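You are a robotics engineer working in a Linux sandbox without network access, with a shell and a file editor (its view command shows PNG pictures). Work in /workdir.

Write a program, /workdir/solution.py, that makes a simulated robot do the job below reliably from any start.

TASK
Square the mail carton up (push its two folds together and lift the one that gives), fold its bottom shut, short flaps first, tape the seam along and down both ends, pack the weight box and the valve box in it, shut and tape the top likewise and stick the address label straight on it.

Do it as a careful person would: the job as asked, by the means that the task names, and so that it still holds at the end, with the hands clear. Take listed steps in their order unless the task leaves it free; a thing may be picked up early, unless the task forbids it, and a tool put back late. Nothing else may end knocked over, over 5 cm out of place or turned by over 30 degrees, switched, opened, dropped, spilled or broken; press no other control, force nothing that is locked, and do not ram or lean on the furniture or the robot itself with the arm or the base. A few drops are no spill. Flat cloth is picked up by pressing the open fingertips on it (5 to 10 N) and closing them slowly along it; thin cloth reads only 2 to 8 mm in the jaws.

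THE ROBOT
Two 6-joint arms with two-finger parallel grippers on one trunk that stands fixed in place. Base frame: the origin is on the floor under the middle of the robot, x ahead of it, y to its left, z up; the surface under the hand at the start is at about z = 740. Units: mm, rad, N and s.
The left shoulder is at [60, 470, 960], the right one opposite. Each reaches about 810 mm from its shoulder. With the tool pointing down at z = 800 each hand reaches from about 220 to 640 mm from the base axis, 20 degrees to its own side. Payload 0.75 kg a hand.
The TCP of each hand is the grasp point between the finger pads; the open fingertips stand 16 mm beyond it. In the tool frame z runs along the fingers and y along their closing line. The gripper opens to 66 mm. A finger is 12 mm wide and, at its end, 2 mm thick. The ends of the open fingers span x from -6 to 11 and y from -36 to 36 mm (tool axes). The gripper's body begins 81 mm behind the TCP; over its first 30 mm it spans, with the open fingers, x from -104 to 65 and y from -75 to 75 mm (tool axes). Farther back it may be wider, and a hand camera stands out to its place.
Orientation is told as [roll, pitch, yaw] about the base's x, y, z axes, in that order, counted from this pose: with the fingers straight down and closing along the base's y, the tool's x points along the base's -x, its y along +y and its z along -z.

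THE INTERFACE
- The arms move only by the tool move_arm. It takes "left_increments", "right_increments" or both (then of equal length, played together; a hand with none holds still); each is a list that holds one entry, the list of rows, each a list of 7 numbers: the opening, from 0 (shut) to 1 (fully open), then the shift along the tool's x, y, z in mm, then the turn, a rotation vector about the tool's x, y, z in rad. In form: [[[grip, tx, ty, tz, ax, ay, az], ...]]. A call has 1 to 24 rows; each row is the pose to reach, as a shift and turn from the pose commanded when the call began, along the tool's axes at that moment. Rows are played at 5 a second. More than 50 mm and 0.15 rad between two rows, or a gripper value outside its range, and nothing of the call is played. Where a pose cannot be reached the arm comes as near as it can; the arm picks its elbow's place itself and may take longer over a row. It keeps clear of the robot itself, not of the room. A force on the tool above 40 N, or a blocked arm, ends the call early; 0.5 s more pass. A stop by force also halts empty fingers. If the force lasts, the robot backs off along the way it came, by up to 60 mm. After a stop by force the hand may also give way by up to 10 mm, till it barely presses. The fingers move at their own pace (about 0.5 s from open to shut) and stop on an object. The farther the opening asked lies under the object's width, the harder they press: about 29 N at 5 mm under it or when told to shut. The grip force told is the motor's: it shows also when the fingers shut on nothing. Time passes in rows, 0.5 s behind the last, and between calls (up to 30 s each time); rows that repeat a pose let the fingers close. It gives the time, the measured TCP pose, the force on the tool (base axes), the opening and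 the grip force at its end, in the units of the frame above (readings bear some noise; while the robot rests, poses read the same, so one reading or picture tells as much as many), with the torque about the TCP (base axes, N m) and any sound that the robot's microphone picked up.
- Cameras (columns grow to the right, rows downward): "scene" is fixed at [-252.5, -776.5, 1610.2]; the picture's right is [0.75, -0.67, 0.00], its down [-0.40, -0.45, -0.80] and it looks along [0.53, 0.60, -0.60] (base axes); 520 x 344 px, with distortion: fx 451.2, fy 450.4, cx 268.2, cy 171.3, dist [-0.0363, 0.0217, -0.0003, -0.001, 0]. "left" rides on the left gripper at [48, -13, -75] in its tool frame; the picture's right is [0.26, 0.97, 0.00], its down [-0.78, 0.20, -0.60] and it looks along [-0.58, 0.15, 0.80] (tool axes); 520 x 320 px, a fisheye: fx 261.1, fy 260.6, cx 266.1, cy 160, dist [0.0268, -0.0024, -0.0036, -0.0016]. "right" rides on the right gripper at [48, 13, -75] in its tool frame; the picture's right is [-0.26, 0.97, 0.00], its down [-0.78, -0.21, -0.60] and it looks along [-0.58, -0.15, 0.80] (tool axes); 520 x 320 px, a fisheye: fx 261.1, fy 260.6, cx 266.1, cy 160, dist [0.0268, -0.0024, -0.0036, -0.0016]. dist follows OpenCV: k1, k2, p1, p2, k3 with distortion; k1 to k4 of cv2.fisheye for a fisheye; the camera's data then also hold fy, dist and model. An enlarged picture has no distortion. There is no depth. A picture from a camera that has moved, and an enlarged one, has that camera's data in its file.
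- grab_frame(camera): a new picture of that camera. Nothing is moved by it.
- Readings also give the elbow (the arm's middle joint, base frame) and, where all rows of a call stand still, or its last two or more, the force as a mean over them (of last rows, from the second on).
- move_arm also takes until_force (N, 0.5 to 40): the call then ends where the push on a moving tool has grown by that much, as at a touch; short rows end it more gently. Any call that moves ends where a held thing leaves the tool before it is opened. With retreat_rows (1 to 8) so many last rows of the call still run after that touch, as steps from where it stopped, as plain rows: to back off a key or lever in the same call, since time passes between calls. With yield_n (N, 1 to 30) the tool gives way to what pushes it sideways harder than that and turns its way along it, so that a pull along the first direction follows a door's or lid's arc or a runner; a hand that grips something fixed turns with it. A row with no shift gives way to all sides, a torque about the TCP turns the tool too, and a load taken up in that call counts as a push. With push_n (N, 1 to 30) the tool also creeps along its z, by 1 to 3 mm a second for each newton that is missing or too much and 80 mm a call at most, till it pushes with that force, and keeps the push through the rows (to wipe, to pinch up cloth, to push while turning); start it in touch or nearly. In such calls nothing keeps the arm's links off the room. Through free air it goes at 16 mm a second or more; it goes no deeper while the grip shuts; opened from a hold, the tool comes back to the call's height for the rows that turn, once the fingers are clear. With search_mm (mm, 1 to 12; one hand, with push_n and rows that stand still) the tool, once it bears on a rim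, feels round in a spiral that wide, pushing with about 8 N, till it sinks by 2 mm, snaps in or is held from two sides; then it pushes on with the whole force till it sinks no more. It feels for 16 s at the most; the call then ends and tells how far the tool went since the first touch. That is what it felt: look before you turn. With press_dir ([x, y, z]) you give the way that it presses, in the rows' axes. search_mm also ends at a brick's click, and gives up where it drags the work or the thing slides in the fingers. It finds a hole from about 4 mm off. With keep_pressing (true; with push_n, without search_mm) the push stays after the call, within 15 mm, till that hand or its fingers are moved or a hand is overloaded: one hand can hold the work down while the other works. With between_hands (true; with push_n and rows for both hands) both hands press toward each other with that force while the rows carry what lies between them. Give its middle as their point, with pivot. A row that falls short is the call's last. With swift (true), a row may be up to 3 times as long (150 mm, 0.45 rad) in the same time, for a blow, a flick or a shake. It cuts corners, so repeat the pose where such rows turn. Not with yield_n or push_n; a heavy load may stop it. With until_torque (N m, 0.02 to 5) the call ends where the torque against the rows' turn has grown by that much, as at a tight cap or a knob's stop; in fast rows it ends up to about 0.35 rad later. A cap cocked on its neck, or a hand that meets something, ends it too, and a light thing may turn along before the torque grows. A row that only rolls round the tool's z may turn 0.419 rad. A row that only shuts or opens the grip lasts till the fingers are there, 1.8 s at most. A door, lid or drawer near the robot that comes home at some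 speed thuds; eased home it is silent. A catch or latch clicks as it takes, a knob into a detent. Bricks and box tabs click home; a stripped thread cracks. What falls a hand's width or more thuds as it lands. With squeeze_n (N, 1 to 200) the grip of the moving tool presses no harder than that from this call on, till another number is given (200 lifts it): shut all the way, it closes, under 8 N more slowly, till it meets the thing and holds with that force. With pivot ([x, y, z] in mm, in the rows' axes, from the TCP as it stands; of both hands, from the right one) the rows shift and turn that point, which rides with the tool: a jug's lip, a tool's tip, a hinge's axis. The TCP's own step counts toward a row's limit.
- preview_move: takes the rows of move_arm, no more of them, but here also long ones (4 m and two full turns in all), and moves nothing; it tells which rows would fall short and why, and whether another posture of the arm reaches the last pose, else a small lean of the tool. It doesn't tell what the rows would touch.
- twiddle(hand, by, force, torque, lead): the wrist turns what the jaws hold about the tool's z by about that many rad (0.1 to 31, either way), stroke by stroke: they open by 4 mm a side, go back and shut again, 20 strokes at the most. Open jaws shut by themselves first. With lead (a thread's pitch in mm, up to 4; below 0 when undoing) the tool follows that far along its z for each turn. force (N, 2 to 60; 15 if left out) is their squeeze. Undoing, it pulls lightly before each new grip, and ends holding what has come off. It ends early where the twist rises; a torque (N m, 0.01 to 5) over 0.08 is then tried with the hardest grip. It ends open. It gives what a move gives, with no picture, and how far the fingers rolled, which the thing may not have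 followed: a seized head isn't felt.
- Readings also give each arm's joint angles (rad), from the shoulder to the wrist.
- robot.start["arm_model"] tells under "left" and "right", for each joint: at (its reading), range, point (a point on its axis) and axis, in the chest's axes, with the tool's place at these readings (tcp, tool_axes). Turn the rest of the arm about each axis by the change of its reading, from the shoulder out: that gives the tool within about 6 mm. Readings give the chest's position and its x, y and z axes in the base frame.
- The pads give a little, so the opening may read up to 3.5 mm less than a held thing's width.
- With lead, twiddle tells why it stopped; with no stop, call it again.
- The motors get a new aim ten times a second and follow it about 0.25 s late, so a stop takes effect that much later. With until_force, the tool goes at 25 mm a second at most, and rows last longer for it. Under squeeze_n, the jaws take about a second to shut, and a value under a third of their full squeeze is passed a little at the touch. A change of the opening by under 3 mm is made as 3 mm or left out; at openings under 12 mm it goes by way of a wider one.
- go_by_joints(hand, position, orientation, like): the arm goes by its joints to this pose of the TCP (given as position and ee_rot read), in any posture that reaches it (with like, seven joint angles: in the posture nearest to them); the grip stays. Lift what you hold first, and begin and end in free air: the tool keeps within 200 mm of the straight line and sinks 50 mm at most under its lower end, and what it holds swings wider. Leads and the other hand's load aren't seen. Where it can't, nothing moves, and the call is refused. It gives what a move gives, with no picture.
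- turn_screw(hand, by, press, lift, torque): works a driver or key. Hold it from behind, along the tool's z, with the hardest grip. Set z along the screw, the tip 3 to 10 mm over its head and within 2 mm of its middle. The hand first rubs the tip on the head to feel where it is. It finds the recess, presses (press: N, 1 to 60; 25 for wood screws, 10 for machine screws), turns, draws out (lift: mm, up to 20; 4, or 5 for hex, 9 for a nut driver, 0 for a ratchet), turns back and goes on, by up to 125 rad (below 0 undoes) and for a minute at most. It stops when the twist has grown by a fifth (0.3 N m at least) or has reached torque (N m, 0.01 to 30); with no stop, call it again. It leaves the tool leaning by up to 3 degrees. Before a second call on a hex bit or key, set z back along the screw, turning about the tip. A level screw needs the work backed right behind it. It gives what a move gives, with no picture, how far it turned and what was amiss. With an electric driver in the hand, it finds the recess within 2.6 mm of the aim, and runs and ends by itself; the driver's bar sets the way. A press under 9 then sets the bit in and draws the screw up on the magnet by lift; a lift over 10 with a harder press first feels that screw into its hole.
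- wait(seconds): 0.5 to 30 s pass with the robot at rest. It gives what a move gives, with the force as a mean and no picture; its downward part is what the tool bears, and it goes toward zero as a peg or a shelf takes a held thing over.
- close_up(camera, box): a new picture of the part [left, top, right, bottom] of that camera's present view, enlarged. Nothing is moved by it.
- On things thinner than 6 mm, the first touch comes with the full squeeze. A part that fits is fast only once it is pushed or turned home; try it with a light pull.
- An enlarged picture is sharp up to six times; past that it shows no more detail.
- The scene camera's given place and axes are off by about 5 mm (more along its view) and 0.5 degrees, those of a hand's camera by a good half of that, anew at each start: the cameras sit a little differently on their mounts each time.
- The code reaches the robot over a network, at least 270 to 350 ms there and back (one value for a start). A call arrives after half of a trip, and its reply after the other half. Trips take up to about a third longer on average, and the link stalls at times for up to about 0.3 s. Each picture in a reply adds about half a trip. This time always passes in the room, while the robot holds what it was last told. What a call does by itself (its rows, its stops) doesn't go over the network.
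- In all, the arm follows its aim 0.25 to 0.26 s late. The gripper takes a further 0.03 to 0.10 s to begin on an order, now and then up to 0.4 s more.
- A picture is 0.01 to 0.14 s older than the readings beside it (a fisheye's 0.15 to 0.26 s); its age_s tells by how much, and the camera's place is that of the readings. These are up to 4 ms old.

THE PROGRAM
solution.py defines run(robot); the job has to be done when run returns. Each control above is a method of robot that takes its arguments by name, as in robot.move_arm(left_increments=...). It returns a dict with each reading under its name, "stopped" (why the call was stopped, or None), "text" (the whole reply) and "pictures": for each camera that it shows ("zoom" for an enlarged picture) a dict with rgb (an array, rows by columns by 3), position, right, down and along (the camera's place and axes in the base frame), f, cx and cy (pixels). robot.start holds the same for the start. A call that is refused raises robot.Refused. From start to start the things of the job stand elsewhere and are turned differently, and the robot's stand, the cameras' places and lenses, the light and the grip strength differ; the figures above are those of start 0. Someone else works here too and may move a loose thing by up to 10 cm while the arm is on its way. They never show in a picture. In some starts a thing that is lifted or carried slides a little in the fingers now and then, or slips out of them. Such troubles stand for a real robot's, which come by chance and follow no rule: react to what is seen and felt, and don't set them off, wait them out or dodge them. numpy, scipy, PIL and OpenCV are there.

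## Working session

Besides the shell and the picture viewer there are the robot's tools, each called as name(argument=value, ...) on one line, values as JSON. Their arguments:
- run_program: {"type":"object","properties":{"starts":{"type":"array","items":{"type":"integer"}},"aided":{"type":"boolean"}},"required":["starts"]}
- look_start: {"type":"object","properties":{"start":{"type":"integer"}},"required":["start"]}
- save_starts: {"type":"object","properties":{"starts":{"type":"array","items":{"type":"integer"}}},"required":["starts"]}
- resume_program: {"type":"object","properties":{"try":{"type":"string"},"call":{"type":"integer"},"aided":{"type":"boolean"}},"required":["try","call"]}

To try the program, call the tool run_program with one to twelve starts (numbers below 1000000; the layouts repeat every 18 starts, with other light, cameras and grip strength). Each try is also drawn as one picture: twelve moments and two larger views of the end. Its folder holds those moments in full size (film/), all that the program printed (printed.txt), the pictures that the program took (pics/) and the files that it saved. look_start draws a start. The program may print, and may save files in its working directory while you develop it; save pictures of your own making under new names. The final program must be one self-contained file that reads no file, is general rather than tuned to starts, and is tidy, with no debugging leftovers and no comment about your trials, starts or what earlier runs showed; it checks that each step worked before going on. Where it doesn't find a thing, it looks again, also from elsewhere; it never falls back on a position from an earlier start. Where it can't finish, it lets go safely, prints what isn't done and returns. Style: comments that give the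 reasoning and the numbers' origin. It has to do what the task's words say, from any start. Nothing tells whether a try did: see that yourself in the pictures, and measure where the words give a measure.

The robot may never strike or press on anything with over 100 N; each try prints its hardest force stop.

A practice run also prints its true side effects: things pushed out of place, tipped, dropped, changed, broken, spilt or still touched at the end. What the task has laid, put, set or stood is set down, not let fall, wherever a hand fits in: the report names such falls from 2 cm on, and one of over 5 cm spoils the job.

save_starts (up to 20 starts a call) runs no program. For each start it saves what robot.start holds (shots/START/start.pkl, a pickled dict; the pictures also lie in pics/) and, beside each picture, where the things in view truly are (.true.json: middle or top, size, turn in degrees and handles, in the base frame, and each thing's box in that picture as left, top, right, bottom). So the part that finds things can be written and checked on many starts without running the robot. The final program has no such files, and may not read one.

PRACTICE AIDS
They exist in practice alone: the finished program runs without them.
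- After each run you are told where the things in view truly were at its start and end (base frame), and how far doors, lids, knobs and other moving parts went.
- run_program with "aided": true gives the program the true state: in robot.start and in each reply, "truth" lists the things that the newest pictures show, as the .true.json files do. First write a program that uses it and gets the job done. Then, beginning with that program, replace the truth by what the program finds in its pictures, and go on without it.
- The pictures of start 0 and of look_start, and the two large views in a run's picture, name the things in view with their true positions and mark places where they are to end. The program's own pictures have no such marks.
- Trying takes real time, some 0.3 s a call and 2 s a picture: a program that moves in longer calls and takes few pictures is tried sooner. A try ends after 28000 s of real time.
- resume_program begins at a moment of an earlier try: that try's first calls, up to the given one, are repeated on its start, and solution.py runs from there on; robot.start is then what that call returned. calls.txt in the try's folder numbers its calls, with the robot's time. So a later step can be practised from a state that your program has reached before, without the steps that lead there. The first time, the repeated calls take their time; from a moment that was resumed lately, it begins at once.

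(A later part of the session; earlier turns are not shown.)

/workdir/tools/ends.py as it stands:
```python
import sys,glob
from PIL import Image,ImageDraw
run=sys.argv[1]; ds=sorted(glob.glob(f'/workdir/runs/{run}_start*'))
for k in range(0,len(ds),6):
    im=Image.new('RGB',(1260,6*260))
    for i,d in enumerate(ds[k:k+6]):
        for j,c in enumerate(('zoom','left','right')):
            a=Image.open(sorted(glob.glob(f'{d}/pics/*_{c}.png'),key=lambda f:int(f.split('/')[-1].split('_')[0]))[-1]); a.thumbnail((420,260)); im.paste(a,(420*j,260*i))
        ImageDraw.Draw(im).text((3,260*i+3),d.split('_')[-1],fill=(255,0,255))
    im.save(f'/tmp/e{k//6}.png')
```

View /tmp/e0.png

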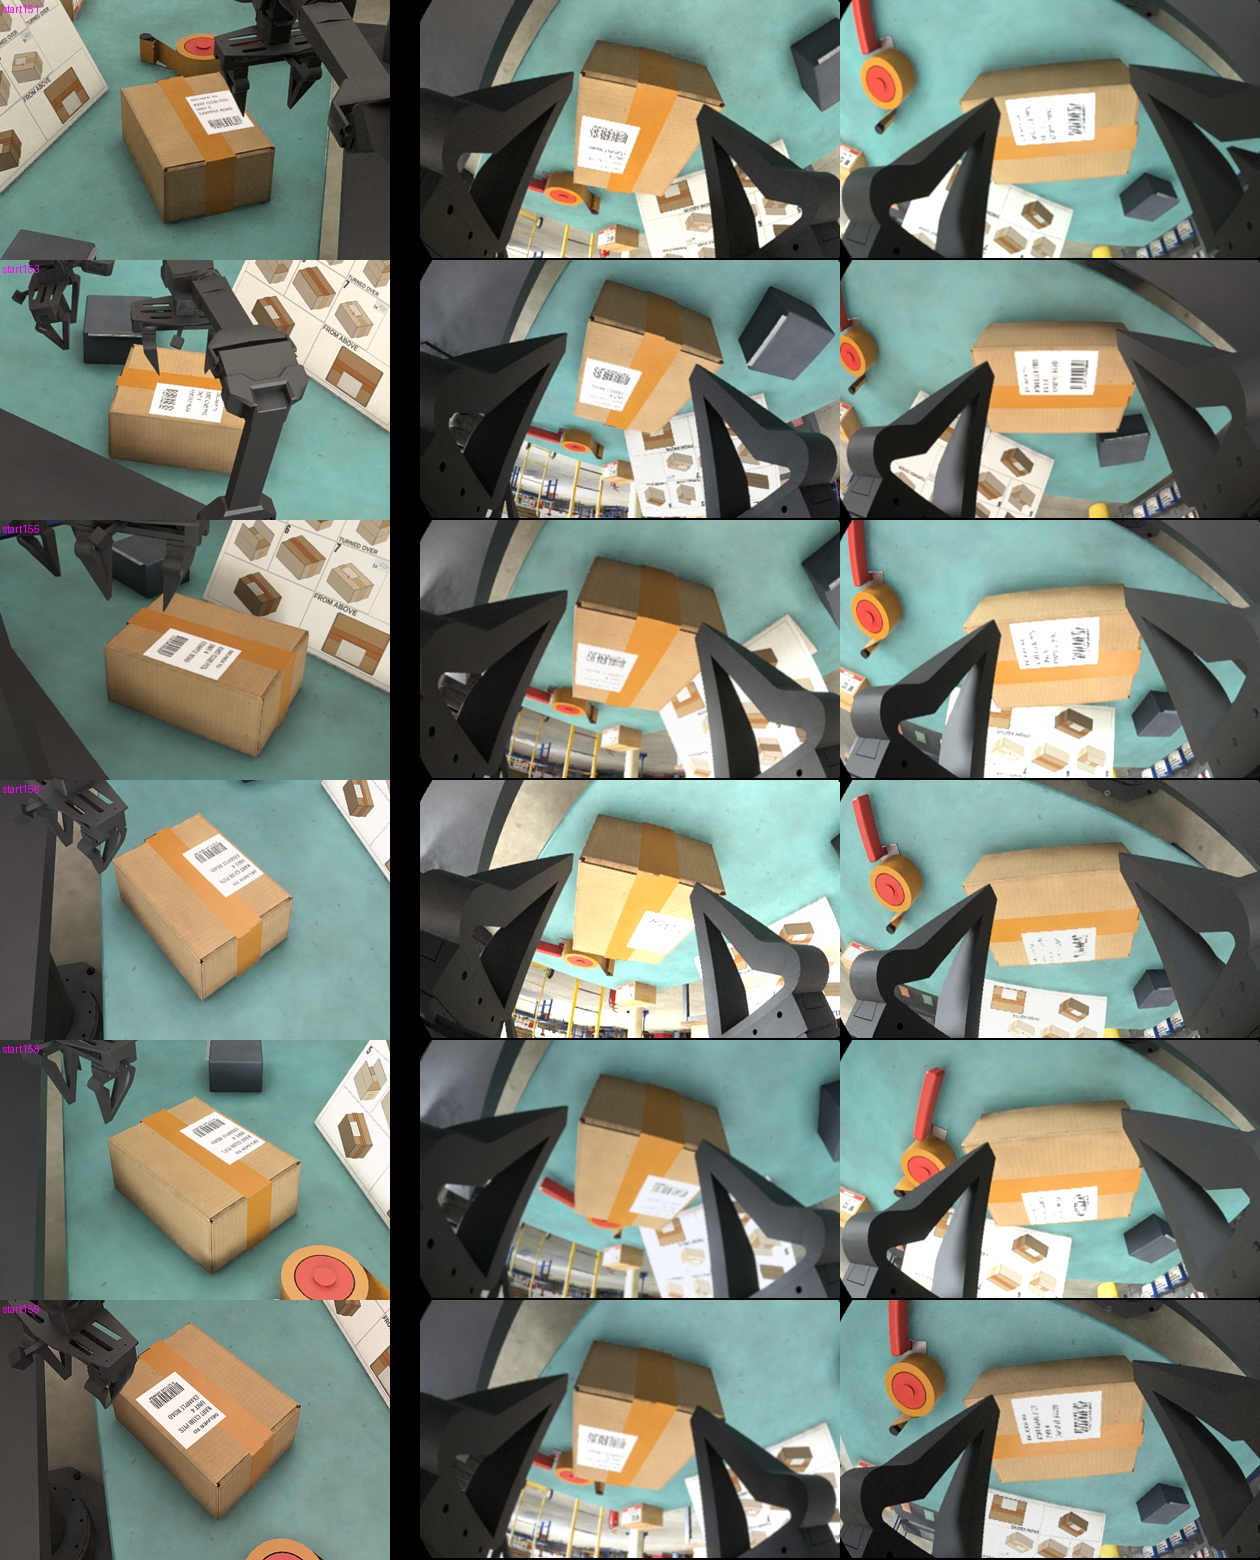

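View /tmp/e1.png

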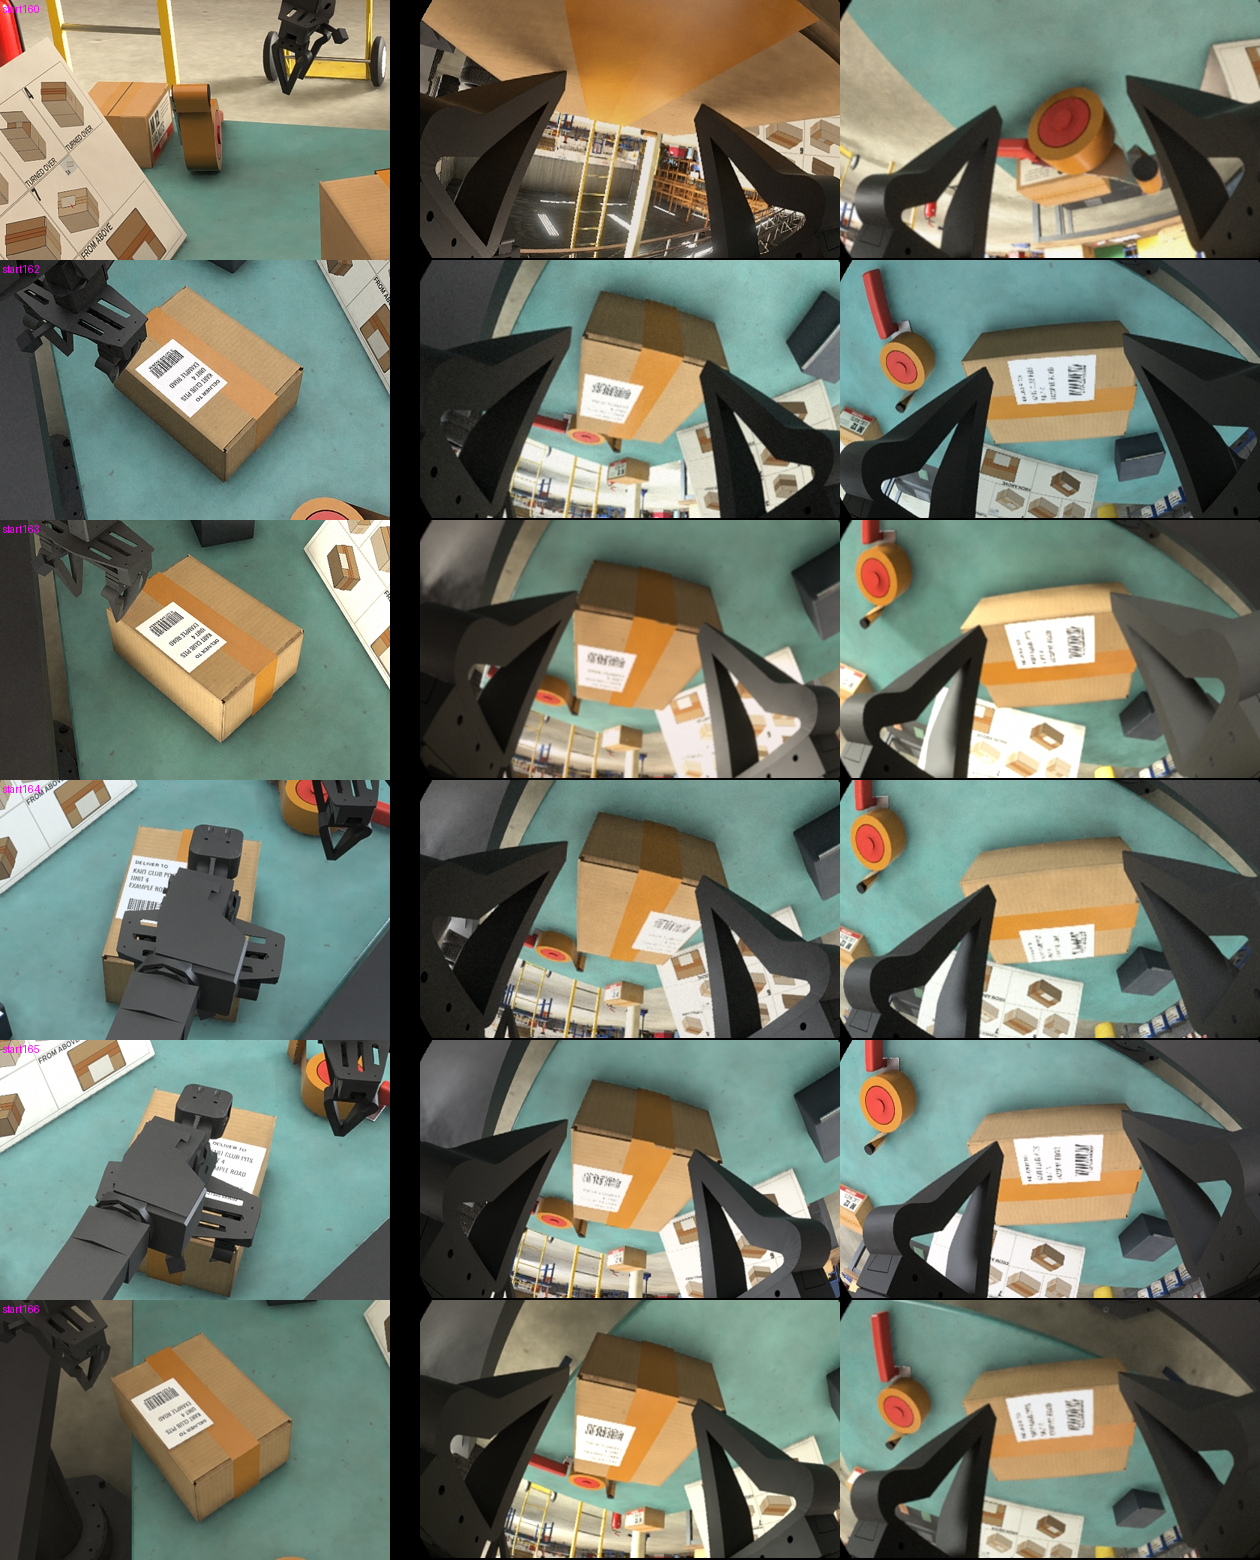

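run_program(starts=[167,168,169,170,171,172,173,174,175,176,177,178])

```text
start 167: the program ran to its end; ended at 1488 s after 631 calls; force stops 0; side effects: none; picture: runs/105_start167/film.png
truly, at the start (base frame, mm): mail carton middle [380.0, -94.0, 742.0], turned -75.0 degrees; weight box middle [400.0, 222.0, 758.0], turned -134.0 degrees; mail carton inside top [337.0, -105.0, 828.0], turned -75.0 degrees; valve box middle [362.0, 101.0, 760.0], turned 174.0 degrees; address label middle [637.0, 123.0, 815.0], turned -117.0 degrees; mail carton left top flap middle [458.0, -37.0, 749.0], turned to 0.0 degrees (shut 90.0, open 0.0); mail carton left wall middle [371.0, -60.0, 749.0], turned to 2.0 degrees (shut 90.0, open 0.0); mail carton left bottom flap middle [284.0, -83.0, 749.0], turned to 0.0 degrees (shut 90.0, open 0.0); mail carton front bottom flap middle [289.0, -118.0, 742.0], turned to 0.0 degrees (shut 90.0, open 0.0); mail carton front top flap middle [471.0, -69.0, 742.0], turned to 0.0 degrees (shut 90.0, open 0.0); label feeder middle [660.0, 111.0, 777.0], turned -117.0 degrees; mail carton back bottom flap middle [333.0, -282.0, 752.0], turned to 0.0 degrees (shut 90.0, open 0.0); mail carton back wall middle [424.0, -258.0, 752.0], turned to 178.0 degrees (shut 90.0, open 0.0); mail carton back top flap middle [515.0, -234.0, 752.0], turned to 0.0 degrees (shut 90.0, open 0.0)
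truly, at the end (base frame, mm): mail carton middle [500.0, -152.0, 792.0], turned -63.0 degrees; address label middle [465.0, -171.0, 845.0], turned -153.0 degrees; red tape gun middle [535.0, -584.0, 769.0], turned 10.0 degrees; mail carton right top flap middle [458.0, -264.0, 837.0], turned to 92.9 degrees (shut 90.0, open 0.0); mail carton right wall middle [479.0, -302.0, 792.0], turned to 88.5 degrees (shut 90.0, open 0.0); mail carton back top flap middle [386.0, -215.0, 843.0], turned to 90.3 degrees (shut 90.0, open 0.0); mail carton back wall middle [347.0, -235.0, 792.0], turned to 91.5 degrees (shut 90.0, open 0.0)
truly, parts that move: mail carton left top flap turns from 90 (shut) to 0 (open) degrees: 0 at the start, 0 to 146.4 on the way, 90.3 at the end; mail carton left wall turns from 90 (shut) to 0 (open) degrees: 2 at the start, 2 to 134.7 on the way, 88.5 at the end; mail carton left bottom flap turns from 90 (shut) to 0 (open) degrees: 0 at the start, 0 to 146.9 on the way, 89.7 at the end; mail carton front bottom flap turns from 90 (shut) to 0 (open) degrees: 0 at the start, -0.1 to 90.5 on the way, 90 at the end; mail carton front top flap turns from 90 (shut) to 0 (open) degrees: 0 at the start, -40.3 to 90.4 on the way, 90.3 at the end; mail carton back bottom flap turns from 90 (shut) to 0 (open) degrees: 0 at the start, -0.1 to 90.4 on the way, 90 at the end; mail carton back wall turns from 90 (shut) to 0 (open) degrees: 178 at the start, 45.3 to 178 on the way, 91.5 at the end; mail carton back top flap turns from 90 (shut) to 0 (open) degrees: 0 at the start, -42.7 to 90.4 on the way, 90.3 at the end
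Trouble: the weight box has moved.

start 168: the program ran to its end; ended at 1558 s after 660 calls; force stops 0; side effects: none; picture: runs/105_start168/film.png
truly, at the start (base frame, mm): mail carton middle [390.0, -215.0, 742.0], turned -90.0 degrees; weight box middle [355.0, 58.0, 758.0], turned 87.0 degrees; mail carton inside top [345.0, -215.0, 828.0], turned -90.0 degrees; valve box middle [280.0, 20.0, 760.0], turned -86.0 degrees; address label middle [515.0, 30.0, 815.0], turned -90.0 degrees; label feeder middle [541.0, 30.0, 777.0], turned -90.0 degrees; mail carton left wall middle [390.0, -180.0, 749.0], turned to 2.0 degrees (shut 90.0, open 0.0); mail carton left bottom flap middle [300.0, -180.0, 749.0], turned to 0.0 degrees (shut 90.0, open 0.0); mail carton front bottom flap middle [296.0, -215.0, 742.0], turned to 0.0 degrees (shut 90.0, open 0.0); mail carton left top flap middle [480.0, -180.0, 749.0], turned to 0.0 degrees (shut 90.0, open 0.0); mail carton back wall middle [390.0, -385.0, 752.0], turned to 178.0 degrees (shut 90.0, open 0.0); mail carton back bottom flap middle [296.0, -385.0, 752.0], turned to 0.0 degrees (shut 90.0, open 0.0); mail carton front top flap middle [484.0, -215.0, 742.0], turned to 0.0 degrees (shut 90.0, open 0.0); mail carton right wall middle [390.0, -420.0, 745.0], turned to 2.0 degrees (shut 90.0, open 0.0); mail carton back top flap middle [484.0, -385.0, 752.0], turned to 0.0 degrees (shut 90.0, open 0.0); mail carton right bottom flap middle [300.0, -420.0, 745.0], turned to -0.0 degrees (shut 90.0, open 0.0)
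truly, at the end (base frame, mm): mail carton middle [480.0, -168.0, 792.0], turned -65.0 degrees; address label middle [441.0, -185.0, 845.0], turned -156.0 degrees; red tape gun middle [371.0, -640.0, 769.0], turned 8.0 degrees; mail carton right top flap middle [434.0, -276.0, 837.0], turned to 93.3 degrees (shut 90.0, open 0.0); mail carton right wall middle [452.0, -315.0, 792.0], turned to 89.5 degrees (shut 90.0, open 0.0); mail carton back top flap middle [362.0, -223.0, 843.0], turned to 90.4 degrees (shut 90.0, open 0.0); mail carton back wall middle [322.0, -241.0, 792.0], turned to 90.5 degrees (shut 90.0, open 0.0); mail carton front top flap middle [441.0, -186.0, 843.0], turned to 90.4 degrees (shut 90.0, open 0.0)
truly, parts that move: mail carton left wall turns from 90 (shut) to 0 (open) degrees: 2 at the start, 2 to 135 on the way, 89.5 at the end; mail carton left bottom flap turns from 90 (shut) to 0 (open) degrees: 0 at the start, 0 to 147.2 on the way, 89.7 at the end; mail carton front bottom flap turns from 90 (shut) to 0 (open) degrees: 0 at the start, 0 to 90.5 on the way, 90 at the end; mail carton left top flap turns from 90 (shut) to 0 (open) degrees: 0 at the start, 0 to 147 on the way, 91.8 at the end; mail carton back wall turns from 90 (shut) to 0 (open) degrees: 178 at the start, 45 to 178 on the way, 90.5 at the end; mail carton back bottom flap turns from 90 (shut) to 0 (open) degrees: 0 at the start, 0 to 90.5 on the way, 90 at the end; mail carton front top flap turns from 90 (shut) to 0 (open) degrees: 0 at the start, -42.9 to 90.4 on the way, 90.4 at the end; mail carton right wall turns from 90 (shut) to 0 (open) degrees: 2 at the start, 2 to 135 on the way, 89.5 at the end
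Trouble: the valve box has moved.

start 169: the program ran to its end; ended at 1746 s after 753 calls; force stops 0; side effects: none; picture: runs/105_start169/film.png
truly, at the start (base frame, mm): mail carton middle [413.0, -110.0, 742.0], turned -93.0 degrees; weight box middle [408.0, 106.0, 758.0], turned 16.0 degrees; mail carton inside top [369.0, -108.0, 828.0], turned -93.0 degrees; valve box middle [266.0, 86.0, 760.0], turned -86.0 degrees; address label middle [528.0, 152.0, 815.0], turned -94.0 degrees; mail carton back bottom flap middle [311.0, -275.0, 752.0], turned to 0.0 degrees (shut 90.0, open 0.0); mail carton back wall middle [405.0, -280.0, 752.0], turned to 178.0 degrees (shut 90.0, open 0.0); mail carton front bottom flap middle [320.0, -105.0, 742.0], turned to 0.0 degrees (shut 90.0, open 0.0); mail carton left bottom flap middle [325.0, -70.0, 749.0], turned to 0.0 degrees (shut 90.0, open 0.0); mail carton left wall middle [415.0, -75.0, 749.0], turned to 2.0 degrees (shut 90.0, open 0.0); mail carton back top flap middle [499.0, -284.0, 752.0], turned to 0.0 degrees (shut 90.0, open 0.0); mail carton front top flap middle [507.0, -115.0, 742.0], turned to 0.0 degrees (shut 90.0, open 0.0); mail carton left top flap middle [505.0, -79.0, 749.0], turned to 0.0 degrees (shut 90.0, open 0.0); label feeder middle [554.0, 150.0, 777.0], turned -94.0 degrees; red tape gun middle [419.0, -546.0, 769.0], turned 23.0 degrees; leaflet middle [764.0, -230.0, 873.0], turned -104.0 degrees
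truly, at the end (base frame, mm): mail carton middle [496.0, -160.0, 792.0], turned -62.0 degrees; address label middle [382.0, -220.0, 845.0], turned -153.0 degrees; red tape gun middle [426.0, -548.0, 769.0], turned 23.0 degrees; mail carton right top flap middle [456.0, -271.0, 837.0], turned to 92.9 degrees (shut 90.0, open 0.0); mail carton right wall middle [476.0, -309.0, 792.0], turned to 89.5 degrees (shut 90.0, open 0.0); mail carton back top flap middle [381.0, -222.0, 843.0], turned to 90.4 degrees (shut 90.0, open 0.0); mail carton back wall middle [343.0, -242.0, 792.0], turned to 90.5 degrees (shut 90.0, open 0.0); mail carton front top flap middle [458.0, -180.0, 843.0], turned to 90.3 degrees (shut 90.0, open 0.0); label feeder middle [554.0, 150.0, 777.0], turned -94.0 degrees
truly, parts that move: mail carton back bottom flap turns from 90 (shut) to 0 (open) degrees: 0 at the start, 0 to 90.5 on the way, 90 at the end; mail carton back wall turns from 90 (shut) to 0 (open) degrees: 178 at the start, 46.8 to 178 on the way, 90.5 at the end; mail carton front bottom flap turns from 90 (shut) to 0 (open) degrees: 0 at the start, 0 to 90.5 on the way, 90 at the end; mail carton left bottom flap turns from 90 (shut) to 0 (open) degrees: 0 at the start, 0 to 146.9 on the way, 89.7 at the end; mail carton left wall turns from 90 (shut) to 0 (open) degrees: 2 at the start, 2 to 133.2 on the way, 89.5 at the end; mail carton back top flap turns from 90 (shut) to 0 (open) degrees: 0 at the start, -42.8 to 90.4 on the way, 90.4 at the end; mail carton front top flap turns from 90 (shut) to 0 (open) degrees: 0 at the start, -43.1 to 90.4 on the way, 90.3 at the end; mail carton left top flap turns from 90 (shut) to 0 (open) degrees: 0 at the start, 0 to 147 on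 the way, 91.4 at the end
Trouble: the tape did not take all along.
Trouble: an arm was stopped on its way.

start 170: the program ran to its end; ended at 1411 s after 597 calls; force stops 0; side effects: none; picture: runs/105_start170/film.png
truly, at the start (base frame, mm): mail carton middle [442.0, -198.0, 742.0], turned -65.0 degrees; weight box middle [445.0, 63.0, 758.0], turned -62.0 degrees; mail carton inside top [402.0, -217.0, 828.0], turned -65.0 degrees; valve box middle [324.0, 25.0, 760.0], turned -70.0 degrees; address label middle [585.0, 51.0, 815.0], turned -75.0 degrees; mail carton left bottom flap middle [346.0, -204.0, 749.0], turned to 0.0 degrees (shut 90.0, open 0.0); mail carton front bottom flap middle [357.0, -238.0, 742.0], turned to 0.0 degrees (shut 90.0, open 0.0); mail carton left wall middle [427.0, -166.0, 749.0], turned to 2.0 degrees (shut 90.0, open 0.0); mail carton back bottom flap middle [429.0, -392.0, 752.0], turned to 0.0 degrees (shut 90.0, open 0.0); mail carton left top flap middle [509.0, -128.0, 749.0], turned to 0.0 degrees (shut 90.0, open 0.0); mail carton front top flap middle [527.0, -159.0, 742.0], turned to 0.0 degrees (shut 90.0, open 0.0); mail carton back wall middle [514.0, -352.0, 752.0], turned to 178.0 degrees (shut 90.0, open 0.0); label feeder middle [610.0, 58.0, 777.0], turned -75.0 degrees; mail carton back top flap middle [599.0, -313.0, 752.0], turned to 0.0 degrees (shut 90.0, open 0.0)
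truly, at the end (base frame, mm): mail carton middle [493.0, -149.0, 792.0], turned -63.0 degrees; address label middle [379.0, -204.0, 845.0], turned -152.0 degrees; red tape gun middle [459.0, -611.0, 769.0], turned -8.0 degrees; mail carton right top flap middle [452.0, -260.0, 837.0], turned to 93.1 degrees (shut 90.0, open 0.0); mail carton right wall middle [472.0, -298.0, 792.0], turned to 88.9 degrees (shut 90.0, open 0.0); mail carton back top flap middle [378.0, -211.0, 843.0], turned to 90.3 degrees (shut 90.0, open 0.0); mail carton back wall middle [340.0, -231.0, 792.0], turned to 91.1 degrees (shut 90.0, open 0.0)
truly, parts that move: mail carton left bottom flap turns from 90 (shut) to 0 (open) degrees: 0 at the start, 0 to 147.4 on the way, 89.7 at the end; mail carton front bottom flap turns from 90 (shut) to 0 (open) degrees: 0 at the start, 0 to 90.4 on the way, 90 at the end; mail carton left wall turns from 90 (shut) to 0 (open) degrees: 2 at the start, 2 to 134.1 on the way, 88.9 at the end; mail carton back bottom flap turns from 90 (shut) to 0 (open) degrees: 0 at the start, 0 to 90.4 on the way, 90 at the end; mail carton left top flap turns from 90 (shut) to 0 (open) degrees: 0 at the start, 0 to 147.5 on the way, 90.9 at the end; mail carton front top flap turns from 90 (shut) to 0 (open) degrees: 0 at the start, -43.3 to 90.4 on the way, 90.3 at the end; mail carton back wall turns from 90 (shut) to 0 (open) degrees: 178 at the start, 45.9 to 178 on the way, 91.1 at the end; mail carton back top flap turns from 90 (shut) to 0 (open) degrees: 0 at the start, -44.4 to 90.4 on the way, 90.3 at the end

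start 171: the program ran to its end; ended at 1560 s after 633 calls; force stops 0; side effects: none; picture: runs/105_start171/film.png
truly, at the start (base frame, mm): mail carton middle [372.0, -240.0, 742.0], turned -91.0 degrees; weight box middle [263.0, 119.0, 758.0], turned -79.0 degrees; mail carton inside top [327.0, -240.0, 828.0], turned -91.0 degrees; valve box middle [293.0, -25.0, 760.0], turned 91.0 degrees; address label middle [487.0, 9.0, 815.0], turned -58.0 degrees; mail carton back bottom flap middle [276.0, -409.0, 752.0], turned to 0.0 degrees (shut 90.0, open 0.0); mail carton back wall middle [370.0, -410.0, 752.0], turned to 178.0 degrees (shut 90.0, open 0.0); mail carton front bottom flap middle [278.0, -239.0, 742.0], turned to 0.0 degrees (shut 90.0, open 0.0); mail carton back top flap middle [464.0, -411.0, 752.0], turned to 0.0 degrees (shut 90.0, open 0.0); mail carton left bottom flap middle [282.0, -204.0, 749.0], turned to 0.0 degrees (shut 90.0, open 0.0); mail carton left wall middle [372.0, -205.0, 749.0], turned to 2.0 degrees (shut 90.0, open 0.0); mail carton front top flap middle [466.0, -241.0, 742.0], turned to 0.0 degrees (shut 90.0, open 0.0); mail carton left top flap middle [462.0, -206.0, 749.0], turned to 0.0 degrees (shut 90.0, open 0.0); label feeder middle [509.0, 23.0, 777.0], turned -58.0 degrees; red tape gun middle [463.0, -683.0, 769.0], turned 19.0 degrees; leaflet middle [726.0, -311.0, 873.0], turned -107.0 degrees
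truly, at the end (base frame, mm): mail carton middle [468.0, -169.0, 792.0], turned -66.0 degrees; address label middle [348.0, -216.0, 845.0], turned -155.0 degrees; red tape gun middle [468.0, -683.0, 769.0], turned 17.0 degrees; mail carton right top flap middle [422.0, -273.0, 837.0], turned to 93.5 degrees (shut 90.0, open 0.0); mail carton right wall middle [438.0, -313.0, 792.0], turned to 92.0 degrees (shut 90.0, open 0.0); mail carton back top flap middle [347.0, -217.0, 843.0], turned to 90.2 degrees (shut 90.0, open 0.0); mail carton back wall middle [308.0, -235.0, 792.0], turned to 88.0 degrees (shut 90.0, open 0.0); mail carton front top flap middle [429.0, -187.0, 843.0], turned to 90.3 degrees (shut 90.0, open 0.0)
truly, parts that move: mail carton back bottom flap turns from 90 (shut) to 0 (open) degrees: 0 at the start, 0 to 90.3 on the way, 90 at the end; mail carton back wall turns from 90 (shut) to 0 (open) degrees: 178 at the start, 45.8 to 178 on the way, 88 at the end; mail carton front bottom flap turns from 90 (shut) to 0 (open) degrees: 0 at the start, 0 to 90.4 on the way, 90.1 at the end; mail carton back top flap turns from 90 (shut) to 0 (open) degrees: 0 at the start, -44.2 to 90.3 on the way, 90.2 at the end; mail carton left bottom flap turns from 90 (shut) to 0 (open) degrees: 0 at the start, 0 to 147.2 on the way, 89.7 at the end; mail carton left wall turns from 90 (shut) to 0 (open) degrees: 2 at the start, 2 to 134.2 on the way, 92 at the end; mail carton front top flap turns from 90 (shut) to 0 (open) degrees: 0 at the start, -42.9 to 90.4 on the way, 90.3 at the end; mail carton left top flap turns from 90 (shut) to 0 (open) degrees: 0 at the start, 0 to 147.5 on the way, 90.4 at the end

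start 172: the program ran to its end; ended at 1565 s after 630 calls; force stops 0; side effects: none; picture: runs/105_start172/film.png
truly, at the start (base frame, mm): weight box middle [363.0, 66.0, 758.0], turned 84.0 degrees; mail carton inside top [392.0, -174.0, 828.0], turned -112.0 degrees; valve box middle [259.0, -11.0, 760.0], turned -98.0 degrees; address label middle [487.0, 86.0, 815.0], turned -77.0 degrees; mail carton back bottom flap middle [282.0, -312.0, 752.0], turned to 0.0 degrees (shut 90.0, open 0.0); mail carton back wall middle [369.0, -348.0, 752.0], turned to 178.0 degrees (shut 90.0, open 0.0); mail carton right bottom flap middle [272.0, -346.0, 745.0], turned to -0.0 degrees (shut 90.0, open 0.0); mail carton right wall middle [355.0, -380.0, 745.0], turned to 2.0 degrees (shut 90.0, open 0.0); mail carton front bottom flap middle [347.0, -155.0, 742.0], turned to 0.0 degrees (shut 90.0, open 0.0); mail carton left bottom flap middle [364.0, -124.0, 749.0], turned to 0.0 degrees (shut 90.0, open 0.0); label feeder middle [512.0, 92.0, 777.0], turned -77.0 degrees; mail carton left wall middle [447.0, -158.0, 749.0], turned to 2.0 degrees (shut 90.0, open 0.0); mail carton back top flap middle [455.0, -384.0, 752.0], turned to 0.0 degrees (shut 90.0, open 0.0); mail carton right top flap middle [438.0, -414.0, 745.0], turned to -0.0 degrees (shut 90.0, open 0.0); mail carton front top flap middle [520.0, -226.0, 742.0], turned to 0.0 degrees (shut 90.0, open 0.0); mail carton left top flap middle [530.0, -193.0, 749.0], turned to 0.0 degrees (shut 90.0, open 0.0)
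truly, at the end (base frame, mm): mail carton middle [495.0, -157.0, 792.0], turned -64.0 degrees; address label middle [382.0, -214.0, 845.0], turned -155.0 degrees; red tape gun middle [426.0, -604.0, 769.0], turned 22.0 degrees; mail carton right top flap middle [452.0, -269.0, 837.0], turned to 92.7 degrees (shut 90.0, open 0.0); mail carton right wall middle [472.0, -307.0, 792.0], turned to 88.1 degrees (shut 90.0, open 0.0); mail carton back top flap middle [381.0, -219.0, 843.0], turned to 90.3 degrees (shut 90.0, open 0.0); mail carton back wall middle [342.0, -238.0, 792.0], turned to 91.9 degrees (shut 90.0, open 0.0)
truly, parts that move: mail carton back bottom flap turns from 90 (shut) to 0 (open) degrees: 0 at the start, -1.5 to 90.4 on the way, 90 at the end; mail carton back wall turns from 90 (shut) to 0 (open) degrees: 178 at the start, 45 to 178 on the way, 91.9 at the end; mail carton right bottom flap turns from 90 (shut) to 0 (open) degrees: -0 at the start, -0.1 to 153.3 on the way, 89.8 at the end; mail carton right wall turns from 90 (shut) to 0 (open) degrees: 2 at the start, 2 to 135 on the way, 88.1 at the end; mail carton front bottom flap turns from 90 (shut) to 0 (open) degrees: 0 at the start, -1.5 to 90.3 on the way, 90 at the end; mail carton left bottom flap turns from 90 (shut) to 0 (open) degrees: 0 at the start, 0 to 147 on the way, 89.7 at the end; mail carton left wall turns from 90 (shut) to 0 (open) degrees: 2 at the start, 2 to 135 on the way, 88.1 at the end; mail carton back top flap turns from 90 (shut) to 0 (open) degrees: 0 at the start, -42.3 to 90.4 on the way, 90.3 at the end

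start 173: the program ran to its end; ended at 1416 s after 603 calls; force stops 0; side effects: none; picture: runs/105_start173/film.png
truly, at the start (base frame, mm): mail carton middle [374.0, -161.0, 742.0], turned -71.0 degrees; weight box middle [400.0, 108.0, 758.0], turned -105.0 degrees; mail carton inside top [332.0, -176.0, 828.0], turned -71.0 degrees; valve box middle [284.0, 93.0, 760.0], turned -54.0 degrees; address label middle [502.0, 154.0, 815.0], turned -82.0 degrees; mail carton back wall middle [430.0, -321.0, 752.0], turned to 178.0 degrees (shut 90.0, open 0.0); mail carton back top flap middle [519.0, -290.0, 752.0], turned to 0.0 degrees (shut 90.0, open 0.0); mail carton front top flap middle [462.0, -130.0, 742.0], turned to 0.0 degrees (shut 90.0, open 0.0); mail carton back bottom flap middle [342.0, -352.0, 752.0], turned to 0.0 degrees (shut 90.0, open 0.0); mail carton left wall middle [362.0, -128.0, 749.0], turned to 2.0 degrees (shut 90.0, open 0.0); mail carton left top flap middle [447.0, -98.0, 749.0], turned to 0.0 degrees (shut 90.0, open 0.0); mail carton front bottom flap middle [285.0, -192.0, 742.0], turned to 0.0 degrees (shut 90.0, open 0.0); mail carton left bottom flap middle [277.0, -158.0, 749.0], turned to 0.0 degrees (shut 90.0, open 0.0); label feeder middle [528.0, 157.0, 777.0], turned -82.0 degrees; leaflet middle [710.0, -151.0, 873.0], turned -79.0 degrees; red tape gun middle [444.0, -579.0, 769.0], turned 13.0 degrees
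truly, at the end (base frame, mm): mail carton middle [494.0, -151.0, 792.0], turned -62.0 degrees; address label middle [376.0, -207.0, 845.0], turned -153.0 degrees; red tape gun middle [444.0, -578.0, 769.0], turned 12.0 degrees; mail carton right top flap middle [454.0, -260.0, 837.0], turned to 92.5 degrees (shut 90.0, open 0.0); mail carton right wall middle [474.0, -299.0, 792.0], turned to 90.6 degrees (shut 90.0, open 0.0); mail carton back top flap middle [378.0, -210.0, 843.0], turned to 90.3 degrees (shut 90.0, open 0.0); mail carton back wall middle [340.0, -230.0, 792.0], turned to 89.4 degrees (shut 90.0, open 0.0); label feeder middle [528.0, 157.0, 777.0], turned -82.0 degrees
truly, parts that move: mail carton back wall turns from 90 (shut) to 0 (open) degrees: 178 at the start, 45.8 to 178 on the way, 89.4 at the end; mail carton back top flap turns from 90 (shut) to 0 (open) degrees: 0 at the start, -44.7 to 90.4 on the way, 90.3 at the end; mail carton front top flap turns from 90 (shut) to 0 (open) degrees: 0 at the start, -40.8 to 90.4 on the way, 90.3 at the end; mail carton back bottom flap turns from 90 (shut) to 0 (open) degrees: 0 at the start, 0 to 90.4 on the way, 90 at the end; mail carton left wall turns from 90 (shut) to 0 (open) degrees: 2 at the start, 2 to 134.2 on the way, 90.6 at the end; mail carton left top flap turns from 90 (shut) to 0 (open) degrees: 0 at the start, 0 to 147.3 on the way, 91.2 at the end; mail carton front bottom flap turns from 90 (shut) to 0 (open) degrees: 0 at the start, 0 to 90.5 on the way, 90 at the end; mail carton left bottom flap turns from 90 (shut) to 0 (open) degrees: 0 at the start, 0 to 147.2 on the way, 89.7 at the end
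Trouble: the valve box has moved.

start 174: the program ran to its end; ended at 1420 s after 603 calls; force stops 0; side effects: none; picture: runs/105_start174/film.png
truly, at the start (base frame, mm): weight box middle [445.0, 105.0, 758.0], turned -110.0 degrees; mail carton inside top [419.0, -115.0, 828.0], turned -92.0 degrees; valve box middle [322.0, 81.0, 760.0], turned -76.0 degrees; address label middle [576.0, 209.0, 815.0], turned -75.0 degrees; mail carton left bottom flap middle [375.0, -79.0, 749.0], turned to 0.0 degrees (shut 90.0, open 0.0); mail carton front bottom flap middle [370.0, -114.0, 742.0], turned to 0.0 degrees (shut 90.0, open 0.0); mail carton left wall middle [465.0, -81.0, 749.0], turned to 2.0 degrees (shut 90.0, open 0.0); mail carton back bottom flap middle [365.0, -283.0, 752.0], turned to 0.0 degrees (shut 90.0, open 0.0); mail carton back wall middle [458.0, -286.0, 752.0], turned to 178.0 degrees (shut 90.0, open 0.0); mail carton right bottom flap middle [367.0, -319.0, 745.0], turned to -0.0 degrees (shut 90.0, open 0.0); mail carton left top flap middle [555.0, -84.0, 749.0], turned to 0.0 degrees (shut 90.0, open 0.0); mail carton front top flap middle [557.0, -119.0, 742.0], turned to 0.0 degrees (shut 90.0, open 0.0); mail carton right wall middle [457.0, -322.0, 745.0], turned to 2.0 degrees (shut 90.0, open 0.0); mail carton back top flap middle [552.0, -289.0, 752.0], turned to 0.0 degrees (shut 90.0, open 0.0); label feeder middle [602.0, 215.0, 777.0], turned -75.0 degrees
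truly, at the end (base frame, mm): mail carton middle [479.0, -159.0, 792.0], turned -63.0 degrees; address label middle [360.0, -218.0, 845.0], turned -153.0 degrees; red tape gun middle [468.0, -532.0, 769.0], turned 21.0 degrees; mail carton right top flap middle [437.0, -270.0, 837.0], turned to 93.1 degrees (shut 90.0, open 0.0); mail carton right wall middle [457.0, -308.0, 792.0], turned to 88.8 degrees (shut 90.0, open 0.0); mail carton back top flap middle [364.0, -220.0, 843.0], turned to 90.3 degrees (shut 90.0, open 0.0); mail carton back wall middle [326.0, -240.0, 792.0], turned to 91.2 degrees (shut 90.0, open 0.0); label feeder middle [602.0, 215.0, 777.0], turned -75.0 degrees
truly, parts that move: mail carton left bottom flap turns from 90 (shut) to 0 (open) degrees: 0 at the start, 0 to 147.5 on the way, 89.7 at the end; mail carton front bottom flap turns from 90 (shut) to 0 (open) degrees: 0 at the start, 0 to 90.4 on the way, 90 at the end; mail carton left wall turns from 90 (shut) to 0 (open) degrees: 2 at the start, 2 to 134.6 on the way, 88.8 at the end; mail carton back bottom flap turns from 90 (shut) to 0 (open) degrees: 0 at the start, 0 to 90.4 on the way, 90 at the end; mail carton back wall turns from 90 (shut) to 0 (open) degrees: 178 at the start, 45.4 to 178 on the way, 91.2 at the end; mail carton right bottom flap turns from 90 (shut) to 0 (open) degrees: -0 at the start, -0.1 to 153.1 on the way, 89.8 at the end; mail carton left top flap turns from 90 (shut) to 0 (open) degrees: 0 at the start, 0 to 147.3 on the way, 90.8 at the end; mail carton front top flap turns from 90 (shut) to 0 (open) degrees: 0 at the start, -42.7 to 90.4 on the way, 90.3 at the end

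start 175: the program ran to its end; ended at 1836 s after 774 calls; force stops 0; side effects: none; picture: runs/105_start175/film.png
truly, at the start (base frame, mm): weight box middle [336.0, 238.0, 758.0], turned -97.0 degrees; mail carton inside top [372.0, 32.0, 828.0], turned -109.0 degrees; valve box middle [222.0, 144.0, 760.0], turned -97.0 degrees; address label middle [439.0, 237.0, 815.0], turned -67.0 degrees; label feeder middle [463.0, 247.0, 777.0], turned -67.0 degrees; mail carton back bottom flap middle [271.0, -113.0, 752.0], turned to 0.0 degrees (shut 90.0, open 0.0); mail carton front bottom flap middle [325.0, 48.0, 742.0], turned to 0.0 degrees (shut 90.0, open 0.0); mail carton left bottom flap middle [340.0, 80.0, 749.0], turned to 0.0 degrees (shut 90.0, open 0.0); mail carton back wall middle [360.0, -143.0, 752.0], turned to 178.0 degrees (shut 90.0, open 0.0); mail carton left wall middle [425.0, 52.0, 749.0], turned to 2.0 degrees (shut 90.0, open 0.0); mail carton back top flap middle [449.0, -173.0, 752.0], turned to 0.0 degrees (shut 90.0, open 0.0); mail carton front top flap middle [503.0, -12.0, 742.0], turned to 0.0 degrees (shut 90.0, open 0.0); mail carton left top flap middle [510.0, 23.0, 749.0], turned to 0.0 degrees (shut 90.0, open 0.0)
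truly, at the end (base frame, mm): mail carton middle [460.0, -156.0, 792.0], turned -73.0 degrees; address label middle [414.0, -166.0, 845.0], turned -164.0 degrees; red tape gun middle [338.0, -406.0, 769.0], turned 16.0 degrees; label feeder middle [463.0, 247.0, 777.0], turned -67.0 degrees; mail carton right wall middle [412.0, -297.0, 792.0], turned to 90.7 degrees (shut 90.0, open 0.0); mail carton right top flap middle [400.0, -255.0, 837.0], turned to 93.4 degrees (shut 90.0, open 0.0); mail carton back top flap middle [335.0, -192.0, 843.0], turned to 90.3 degrees (shut 90.0, open 0.0); mail carton back wall middle [293.0, -204.0, 792.0], turned to 89.3 degrees (shut 90.0, open 0.0); mail carton front top flap middle [419.0, -169.0, 843.0], turned to 90.4 degrees (shut 90.0, open 0.0)
truly, parts that move: mail carton back bottom flap turns from 90 (shut) to 0 (open) degrees: 0 at the start, 0 to 90.4 on the way, 90 at the end; mail carton front bottom flap turns from 90 (shut) to 0 (open) degrees: 0 at the start, 0 to 90.5 on the way, 90 at the end; mail carton left bottom flap turns from 90 (shut) to 0 (open) degrees: 0 at the start, 0 to 146.9 on the way, 89.7 at the end; mail carton back wall turns from 90 (shut) to 0 (open) degrees: 178 at the start, 46.3 to 178 on the way, 89.3 at the end; mail carton left wall turns from 90 (shut) to 0 (open) degrees: 2 at the start, 2 to 133.7 on the way, 90.7 at the end; mail carton back top flap turns from 90 (shut) to 0 (open) degrees: 0 at the start, -44.3 to 90.5 on the way, 90.3 at the end; mail carton front top flap turns from 90 (shut) to 0 (open) degrees: 0 at the start, -40.7 to 90.5 on the way, 90.4 at the end; mail carton left top flap turns from 90 (shut) to 0 (open) degrees: 0 at the start, 0 to 146.9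 on the way, 91.8 at the end
Trouble: an arm was stopped on its way.
Trouble: an arm was stopped on its way.

start 176: the program ran to its end; ended at 1419 s after 598 calls; force stops 0; side effects: none; picture: runs/105_start176/film.png
truly, at the start (base frame, mm): mail carton middle [474.0, -75.0, 742.0], turned -88.0 degrees; weight box middle [413.0, 220.0, 758.0], turned -70.0 degrees; mail carton inside top [429.0, -77.0, 828.0], turned -88.0 degrees; valve box middle [265.0, 31.0, 760.0], turned -89.0 degrees; address label middle [541.0, 166.0, 815.0], turned -106.0 degrees; mail carton front bottom flap middle [380.0, -79.0, 742.0], turned to 0.0 degrees (shut 90.0, open 0.0); mail carton left bottom flap middle [382.0, -43.0, 749.0], turned to 0.0 degrees (shut 90.0, open 0.0); mail carton back bottom flap middle [387.0, -248.0, 752.0], turned to 0.0 degrees (shut 90.0, open 0.0); mail carton left wall middle [472.0, -40.0, 749.0], turned to 2.0 degrees (shut 90.0, open 0.0); mail carton back wall middle [481.0, -245.0, 752.0], turned to 178.0 degrees (shut 90.0, open 0.0); label feeder middle [566.0, 159.0, 777.0], turned -106.0 degrees; mail carton left top flap middle [562.0, -36.0, 749.0], turned to 0.0 degrees (shut 90.0, open 0.0); mail carton front top flap middle [568.0, -71.0, 742.0], turned to 0.0 degrees (shut 90.0, open 0.0); mail carton back top flap middle [575.0, -241.0, 752.0], turned to 0.0 degrees (shut 90.0, open 0.0); red tape gun middle [481.0, -446.0, 769.0], turned -8.0 degrees
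truly, at the end (base frame, mm): mail carton middle [479.0, -161.0, 792.0], turned -64.0 degrees; address label middle [439.0, -178.0, 845.0], turned -154.0 degrees; red tape gun middle [489.0, -430.0, 769.0], turned -9.0 degrees; mail carton right top flap middle [436.0, -271.0, 837.0], turned to 93.2 degrees (shut 90.0, open 0.0); mail carton right wall middle [456.0, -310.0, 792.0], turned to 89.1 degrees (shut 90.0, open 0.0); mail carton back top flap middle [363.0, -221.0, 843.0], turned to 90.3 degrees (shut 90.0, open 0.0); mail carton back wall middle [325.0, -240.0, 792.0], turned to 90.9 degrees (shut 90.0, open 0.0); mail carton front top flap middle [441.0, -180.0, 843.0], turned to 90.3 degrees (shut 90.0, open 0.0); label feeder middle [566.0, 158.0, 777.0], turned -106.0 degrees
truly, parts that move: mail carton front bottom flap turns from 90 (shut) to 0 (open) degrees: 0 at the start, 0 to 90.4 on the way, 90 at the end; mail carton left bottom flap turns from 90 (shut) to 0 (open) degrees: 0 at the start, 0 to 147.7 on the way, 89.7 at the end; mail carton back bottom flap turns from 90 (shut) to 0 (open) degrees: 0 at the start, 0 to 90.5 on the way, 90 at the end; mail carton left wall turns from 90 (shut) to 0 (open) degrees: 2 at the start, 2 to 134.2 on the way, 89.1 at the end; mail carton back wall turns from 90 (shut) to 0 (open) degrees: 178 at the start, 45.8 to 178 on the way, 90.9 at the end; mail carton left top flap turns from 90 (shut) to 0 (open) degrees: 0 at the start, 0 to 147.4 on the way, 91.4 at the end; mail carton front top flap turns from 90 (shut) to 0 (open) degrees: 0 at the start, -44.8 to 90.4 on the way, 90.3 at the end; mail carton back top flap turns from 90 (shut) to 0 (open) degrees: 0 at the start, -47.3 to 90.4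 on the way, 90.3 at the end

start 177: the program ran to its end; ended at 1560 s after 666 calls; force stops 0; side effects: none; picture: runs/105_start177/film.png
truly, at the start (base frame, mm): mail carton middle [440.0, -15.0, 742.0], turned -90.0 degrees; weight box middle [448.0, 301.0, 758.0], turned 141.0 degrees; mail carton inside top [395.0, -15.0, 828.0], turned -90.0 degrees; valve box middle [328.0, 313.0, 760.0], turned 105.0 degrees; address label middle [565.0, 230.0, 815.0], turned -90.0 degrees; mail carton back bottom flap middle [346.0, -185.0, 752.0], turned to 0.0 degrees (shut 90.0, open 0.0); mail carton front bottom flap middle [346.0, -15.0, 742.0], turned to 0.0 degrees (shut 90.0, open 0.0); mail carton left bottom flap middle [350.0, 20.0, 749.0], turned to 0.0 degrees (shut 90.0, open 0.0); mail carton back wall middle [440.0, -185.0, 752.0], turned to 178.0 degrees (shut 90.0, open 0.0); mail carton right bottom flap middle [350.0, -220.0, 745.0], turned to -0.0 degrees (shut 90.0, open 0.0); mail carton left wall middle [440.0, 20.0, 749.0], turned to 2.0 degrees (shut 90.0, open 0.0); label feeder middle [591.0, 230.0, 777.0], turned -90.0 degrees; mail carton right wall middle [440.0, -220.0, 745.0], turned to 2.0 degrees (shut 90.0, open 0.0); mail carton back top flap middle [534.0, -185.0, 752.0], turned to 0.0 degrees (shut 90.0, open 0.0); mail carton front top flap middle [534.0, -15.0, 742.0], turned to 0.0 degrees (shut 90.0, open 0.0); mail carton left top flap middle [530.0, 20.0, 749.0], turned to 0.0 degrees (shut 90.0, open 0.0)
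truly, at the end (base frame, mm): mail carton middle [496.0, -153.0, 792.0], turned -62.0 degrees; address label middle [457.0, -174.0, 845.0], turned -152.0 degrees; red tape gun middle [423.0, -477.0, 769.0], turned 9.0 degrees; mail carton right top flap middle [456.0, -265.0, 837.0], turned to 93.1 degrees (shut 90.0, open 0.0); mail carton right wall middle [477.0, -302.0, 792.0], turned to 89.0 degrees (shut 90.0, open 0.0); mail carton back top flap middle [382.0, -217.0, 843.0], turned to 90.3 degrees (shut 90.0, open 0.0); mail carton back wall middle [344.0, -237.0, 792.0], turned to 91.0 degrees (shut 90.0, open 0.0); label feeder middle [591.0, 230.0, 777.0], turned -90.0 degrees
truly, parts that move: mail carton back bottom flap turns from 90 (shut) to 0 (open) degrees: 0 at the start, 0 to 90.4 on the way, 90 at the end; mail carton front bottom flap turns from 90 (shut) to 0 (open) degrees: 0 at the start, 0 to 90.5 on the way, 90 at the end; mail carton left bottom flap turns from 90 (shut) to 0 (open) degrees: 0 at the start, 0 to 147 on the way, 89.7 at the end; mail carton back wall turns from 90 (shut) to 0 (open) degrees: 178 at the start, 48.5 to 178 on the way, 91 at the end; mail carton right bottom flap turns from 90 (shut) to 0 (open) degrees: -0 at the start, -0 to 153.3 on the way, 89.8 at the end; mail carton left wall turns from 90 (shut) to 0 (open) degrees: 2 at the start, 2 to 131.5 on the way, 89 at the end; mail carton right wall turns from 90 (shut) to 0 (open) degrees: 2 at the start, 2 to 131.5 on the way, 89 at the end; mail carton back top flap turns from 90 (shut) to 0 (open) degrees: 0 at the start, -46.1 to 90.4 on the way, 90.3 at the end

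start 178: the program ran to its end; ended at 1406 s after 610 calls; force stops 0; side effects: none; picture: runs/105_start178/film.png
truly, at the start (base frame, mm): mail carton middle [447.0, -146.0, 742.0], turned -59.0 degrees; weight box middle [490.0, 116.0, 758.0], turned 75.0 degrees; mail carton inside top [409.0, -169.0, 828.0], turned -59.0 degrees; valve box middle [373.0, 102.0, 760.0], turned -76.0 degrees; address label middle [654.0, 144.0, 815.0], turned -92.0 degrees; mail carton left bottom flap middle [352.0, -162.0, 749.0], turned to 0.0 degrees (shut 90.0, open 0.0); mail carton left wall middle [429.0, -116.0, 749.0], turned to 2.0 degrees (shut 90.0, open 0.0); mail carton front bottom flap middle [367.0, -194.0, 742.0], turned to 0.0 degrees (shut 90.0, open 0.0); mail carton left top flap middle [506.0, -70.0, 749.0], turned to 0.0 degrees (shut 90.0, open 0.0); mail carton front top flap middle [528.0, -98.0, 742.0], turned to 0.0 degrees (shut 90.0, open 0.0); mail carton back bottom flap middle [454.0, -340.0, 752.0], turned to 0.0 degrees (shut 90.0, open 0.0); mail carton back wall middle [535.0, -292.0, 752.0], turned to 178.0 degrees (shut 90.0, open 0.0); mail carton back top flap middle [615.0, -243.0, 752.0], turned to 0.0 degrees (shut 90.0, open 0.0); label feeder middle [680.0, 143.0, 777.0], turned -92.0 degrees
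truly, at the end (base frame, mm): mail carton middle [497.0, -155.0, 792.0], turned -61.0 degrees; address label middle [381.0, -214.0, 845.0], turned -151.0 degrees; mail carton right top flap middle [459.0, -262.0, 837.0], turned to 92.8 degrees (shut 90.0, open 0.0); red tape gun middle [571.0, -547.0, 769.0], turned -18.0 degrees; mail carton right wall middle [478.0, -301.0, 792.0], turned to 92.0 degrees (shut 90.0, open 0.0); mail carton back top flap middle [380.0, -212.0, 843.0], turned to 90.2 degrees (shut 90.0, open 0.0); mail carton back wall middle [342.0, -233.0, 792.0], turned to 88.0 degrees (shut 90.0, open 0.0)
truly, parts that move: mail carton left bottom flap turns from 90 (shut) to 0 (open) degrees: 0 at the start, 0 to 147.5 on the way, 89.7 at the end; mail carton left wall turns from 90 (shut) to 0 (open) degrees: 2 at the start, 2 to 133.9 on the way, 92 at the end; mail carton front bottom flap turns from 90 (shut) to 0 (open) degrees: 0 at the start, 0 to 90.4 on the way, 90 at the end; mail carton left top flap turns from 90 (shut) to 0 (open) degrees: 0 at the start, 0 to 146.5 on the way, 90.2 at the end; mail carton front top flap turns from 90 (shut) to 0 (open) degrees: 0 at the start, -41.2 to 90.3 on the way, 90.3 at the end; mail carton back bottom flap turns from 90 (shut) to 0 (open) degrees: 0 at the start, 0 to 90.3 on the way, 90 at the end; mail carton back wall turns from 90 (shut) to 0 (open) degrees: 178 at the start, 46.1 to 178 on the way, 88 at the end; mail carton back top flap turns from 90 (shut) to 0 (open) degrees: 0 at the start, -42.3 to 90.3 on the way, 90.2 at the end
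```

```bash
cd /workdir; python3 tools/ends.py 105; grep -n "stopped" src/*.py | head; for s in 169 175; do ls runs/105_start$s/pics | grep -c png; done
```

```text
src/1_core.py:262:            if reply['stopped']:
src/1_core.py:268:            if again and 'force' in (reply['stopped'] or '') and any(stretched(a.now) for a in arms):
src/1_core.py:282:        if reply['stopped']:
src/1_core.py:285:            raise Trouble('an arm was stopped on its way')
src/dev.py:43:        if r.get('stopped'): o+=' STOPPED '+r['stopped'][:90]
234
241
```

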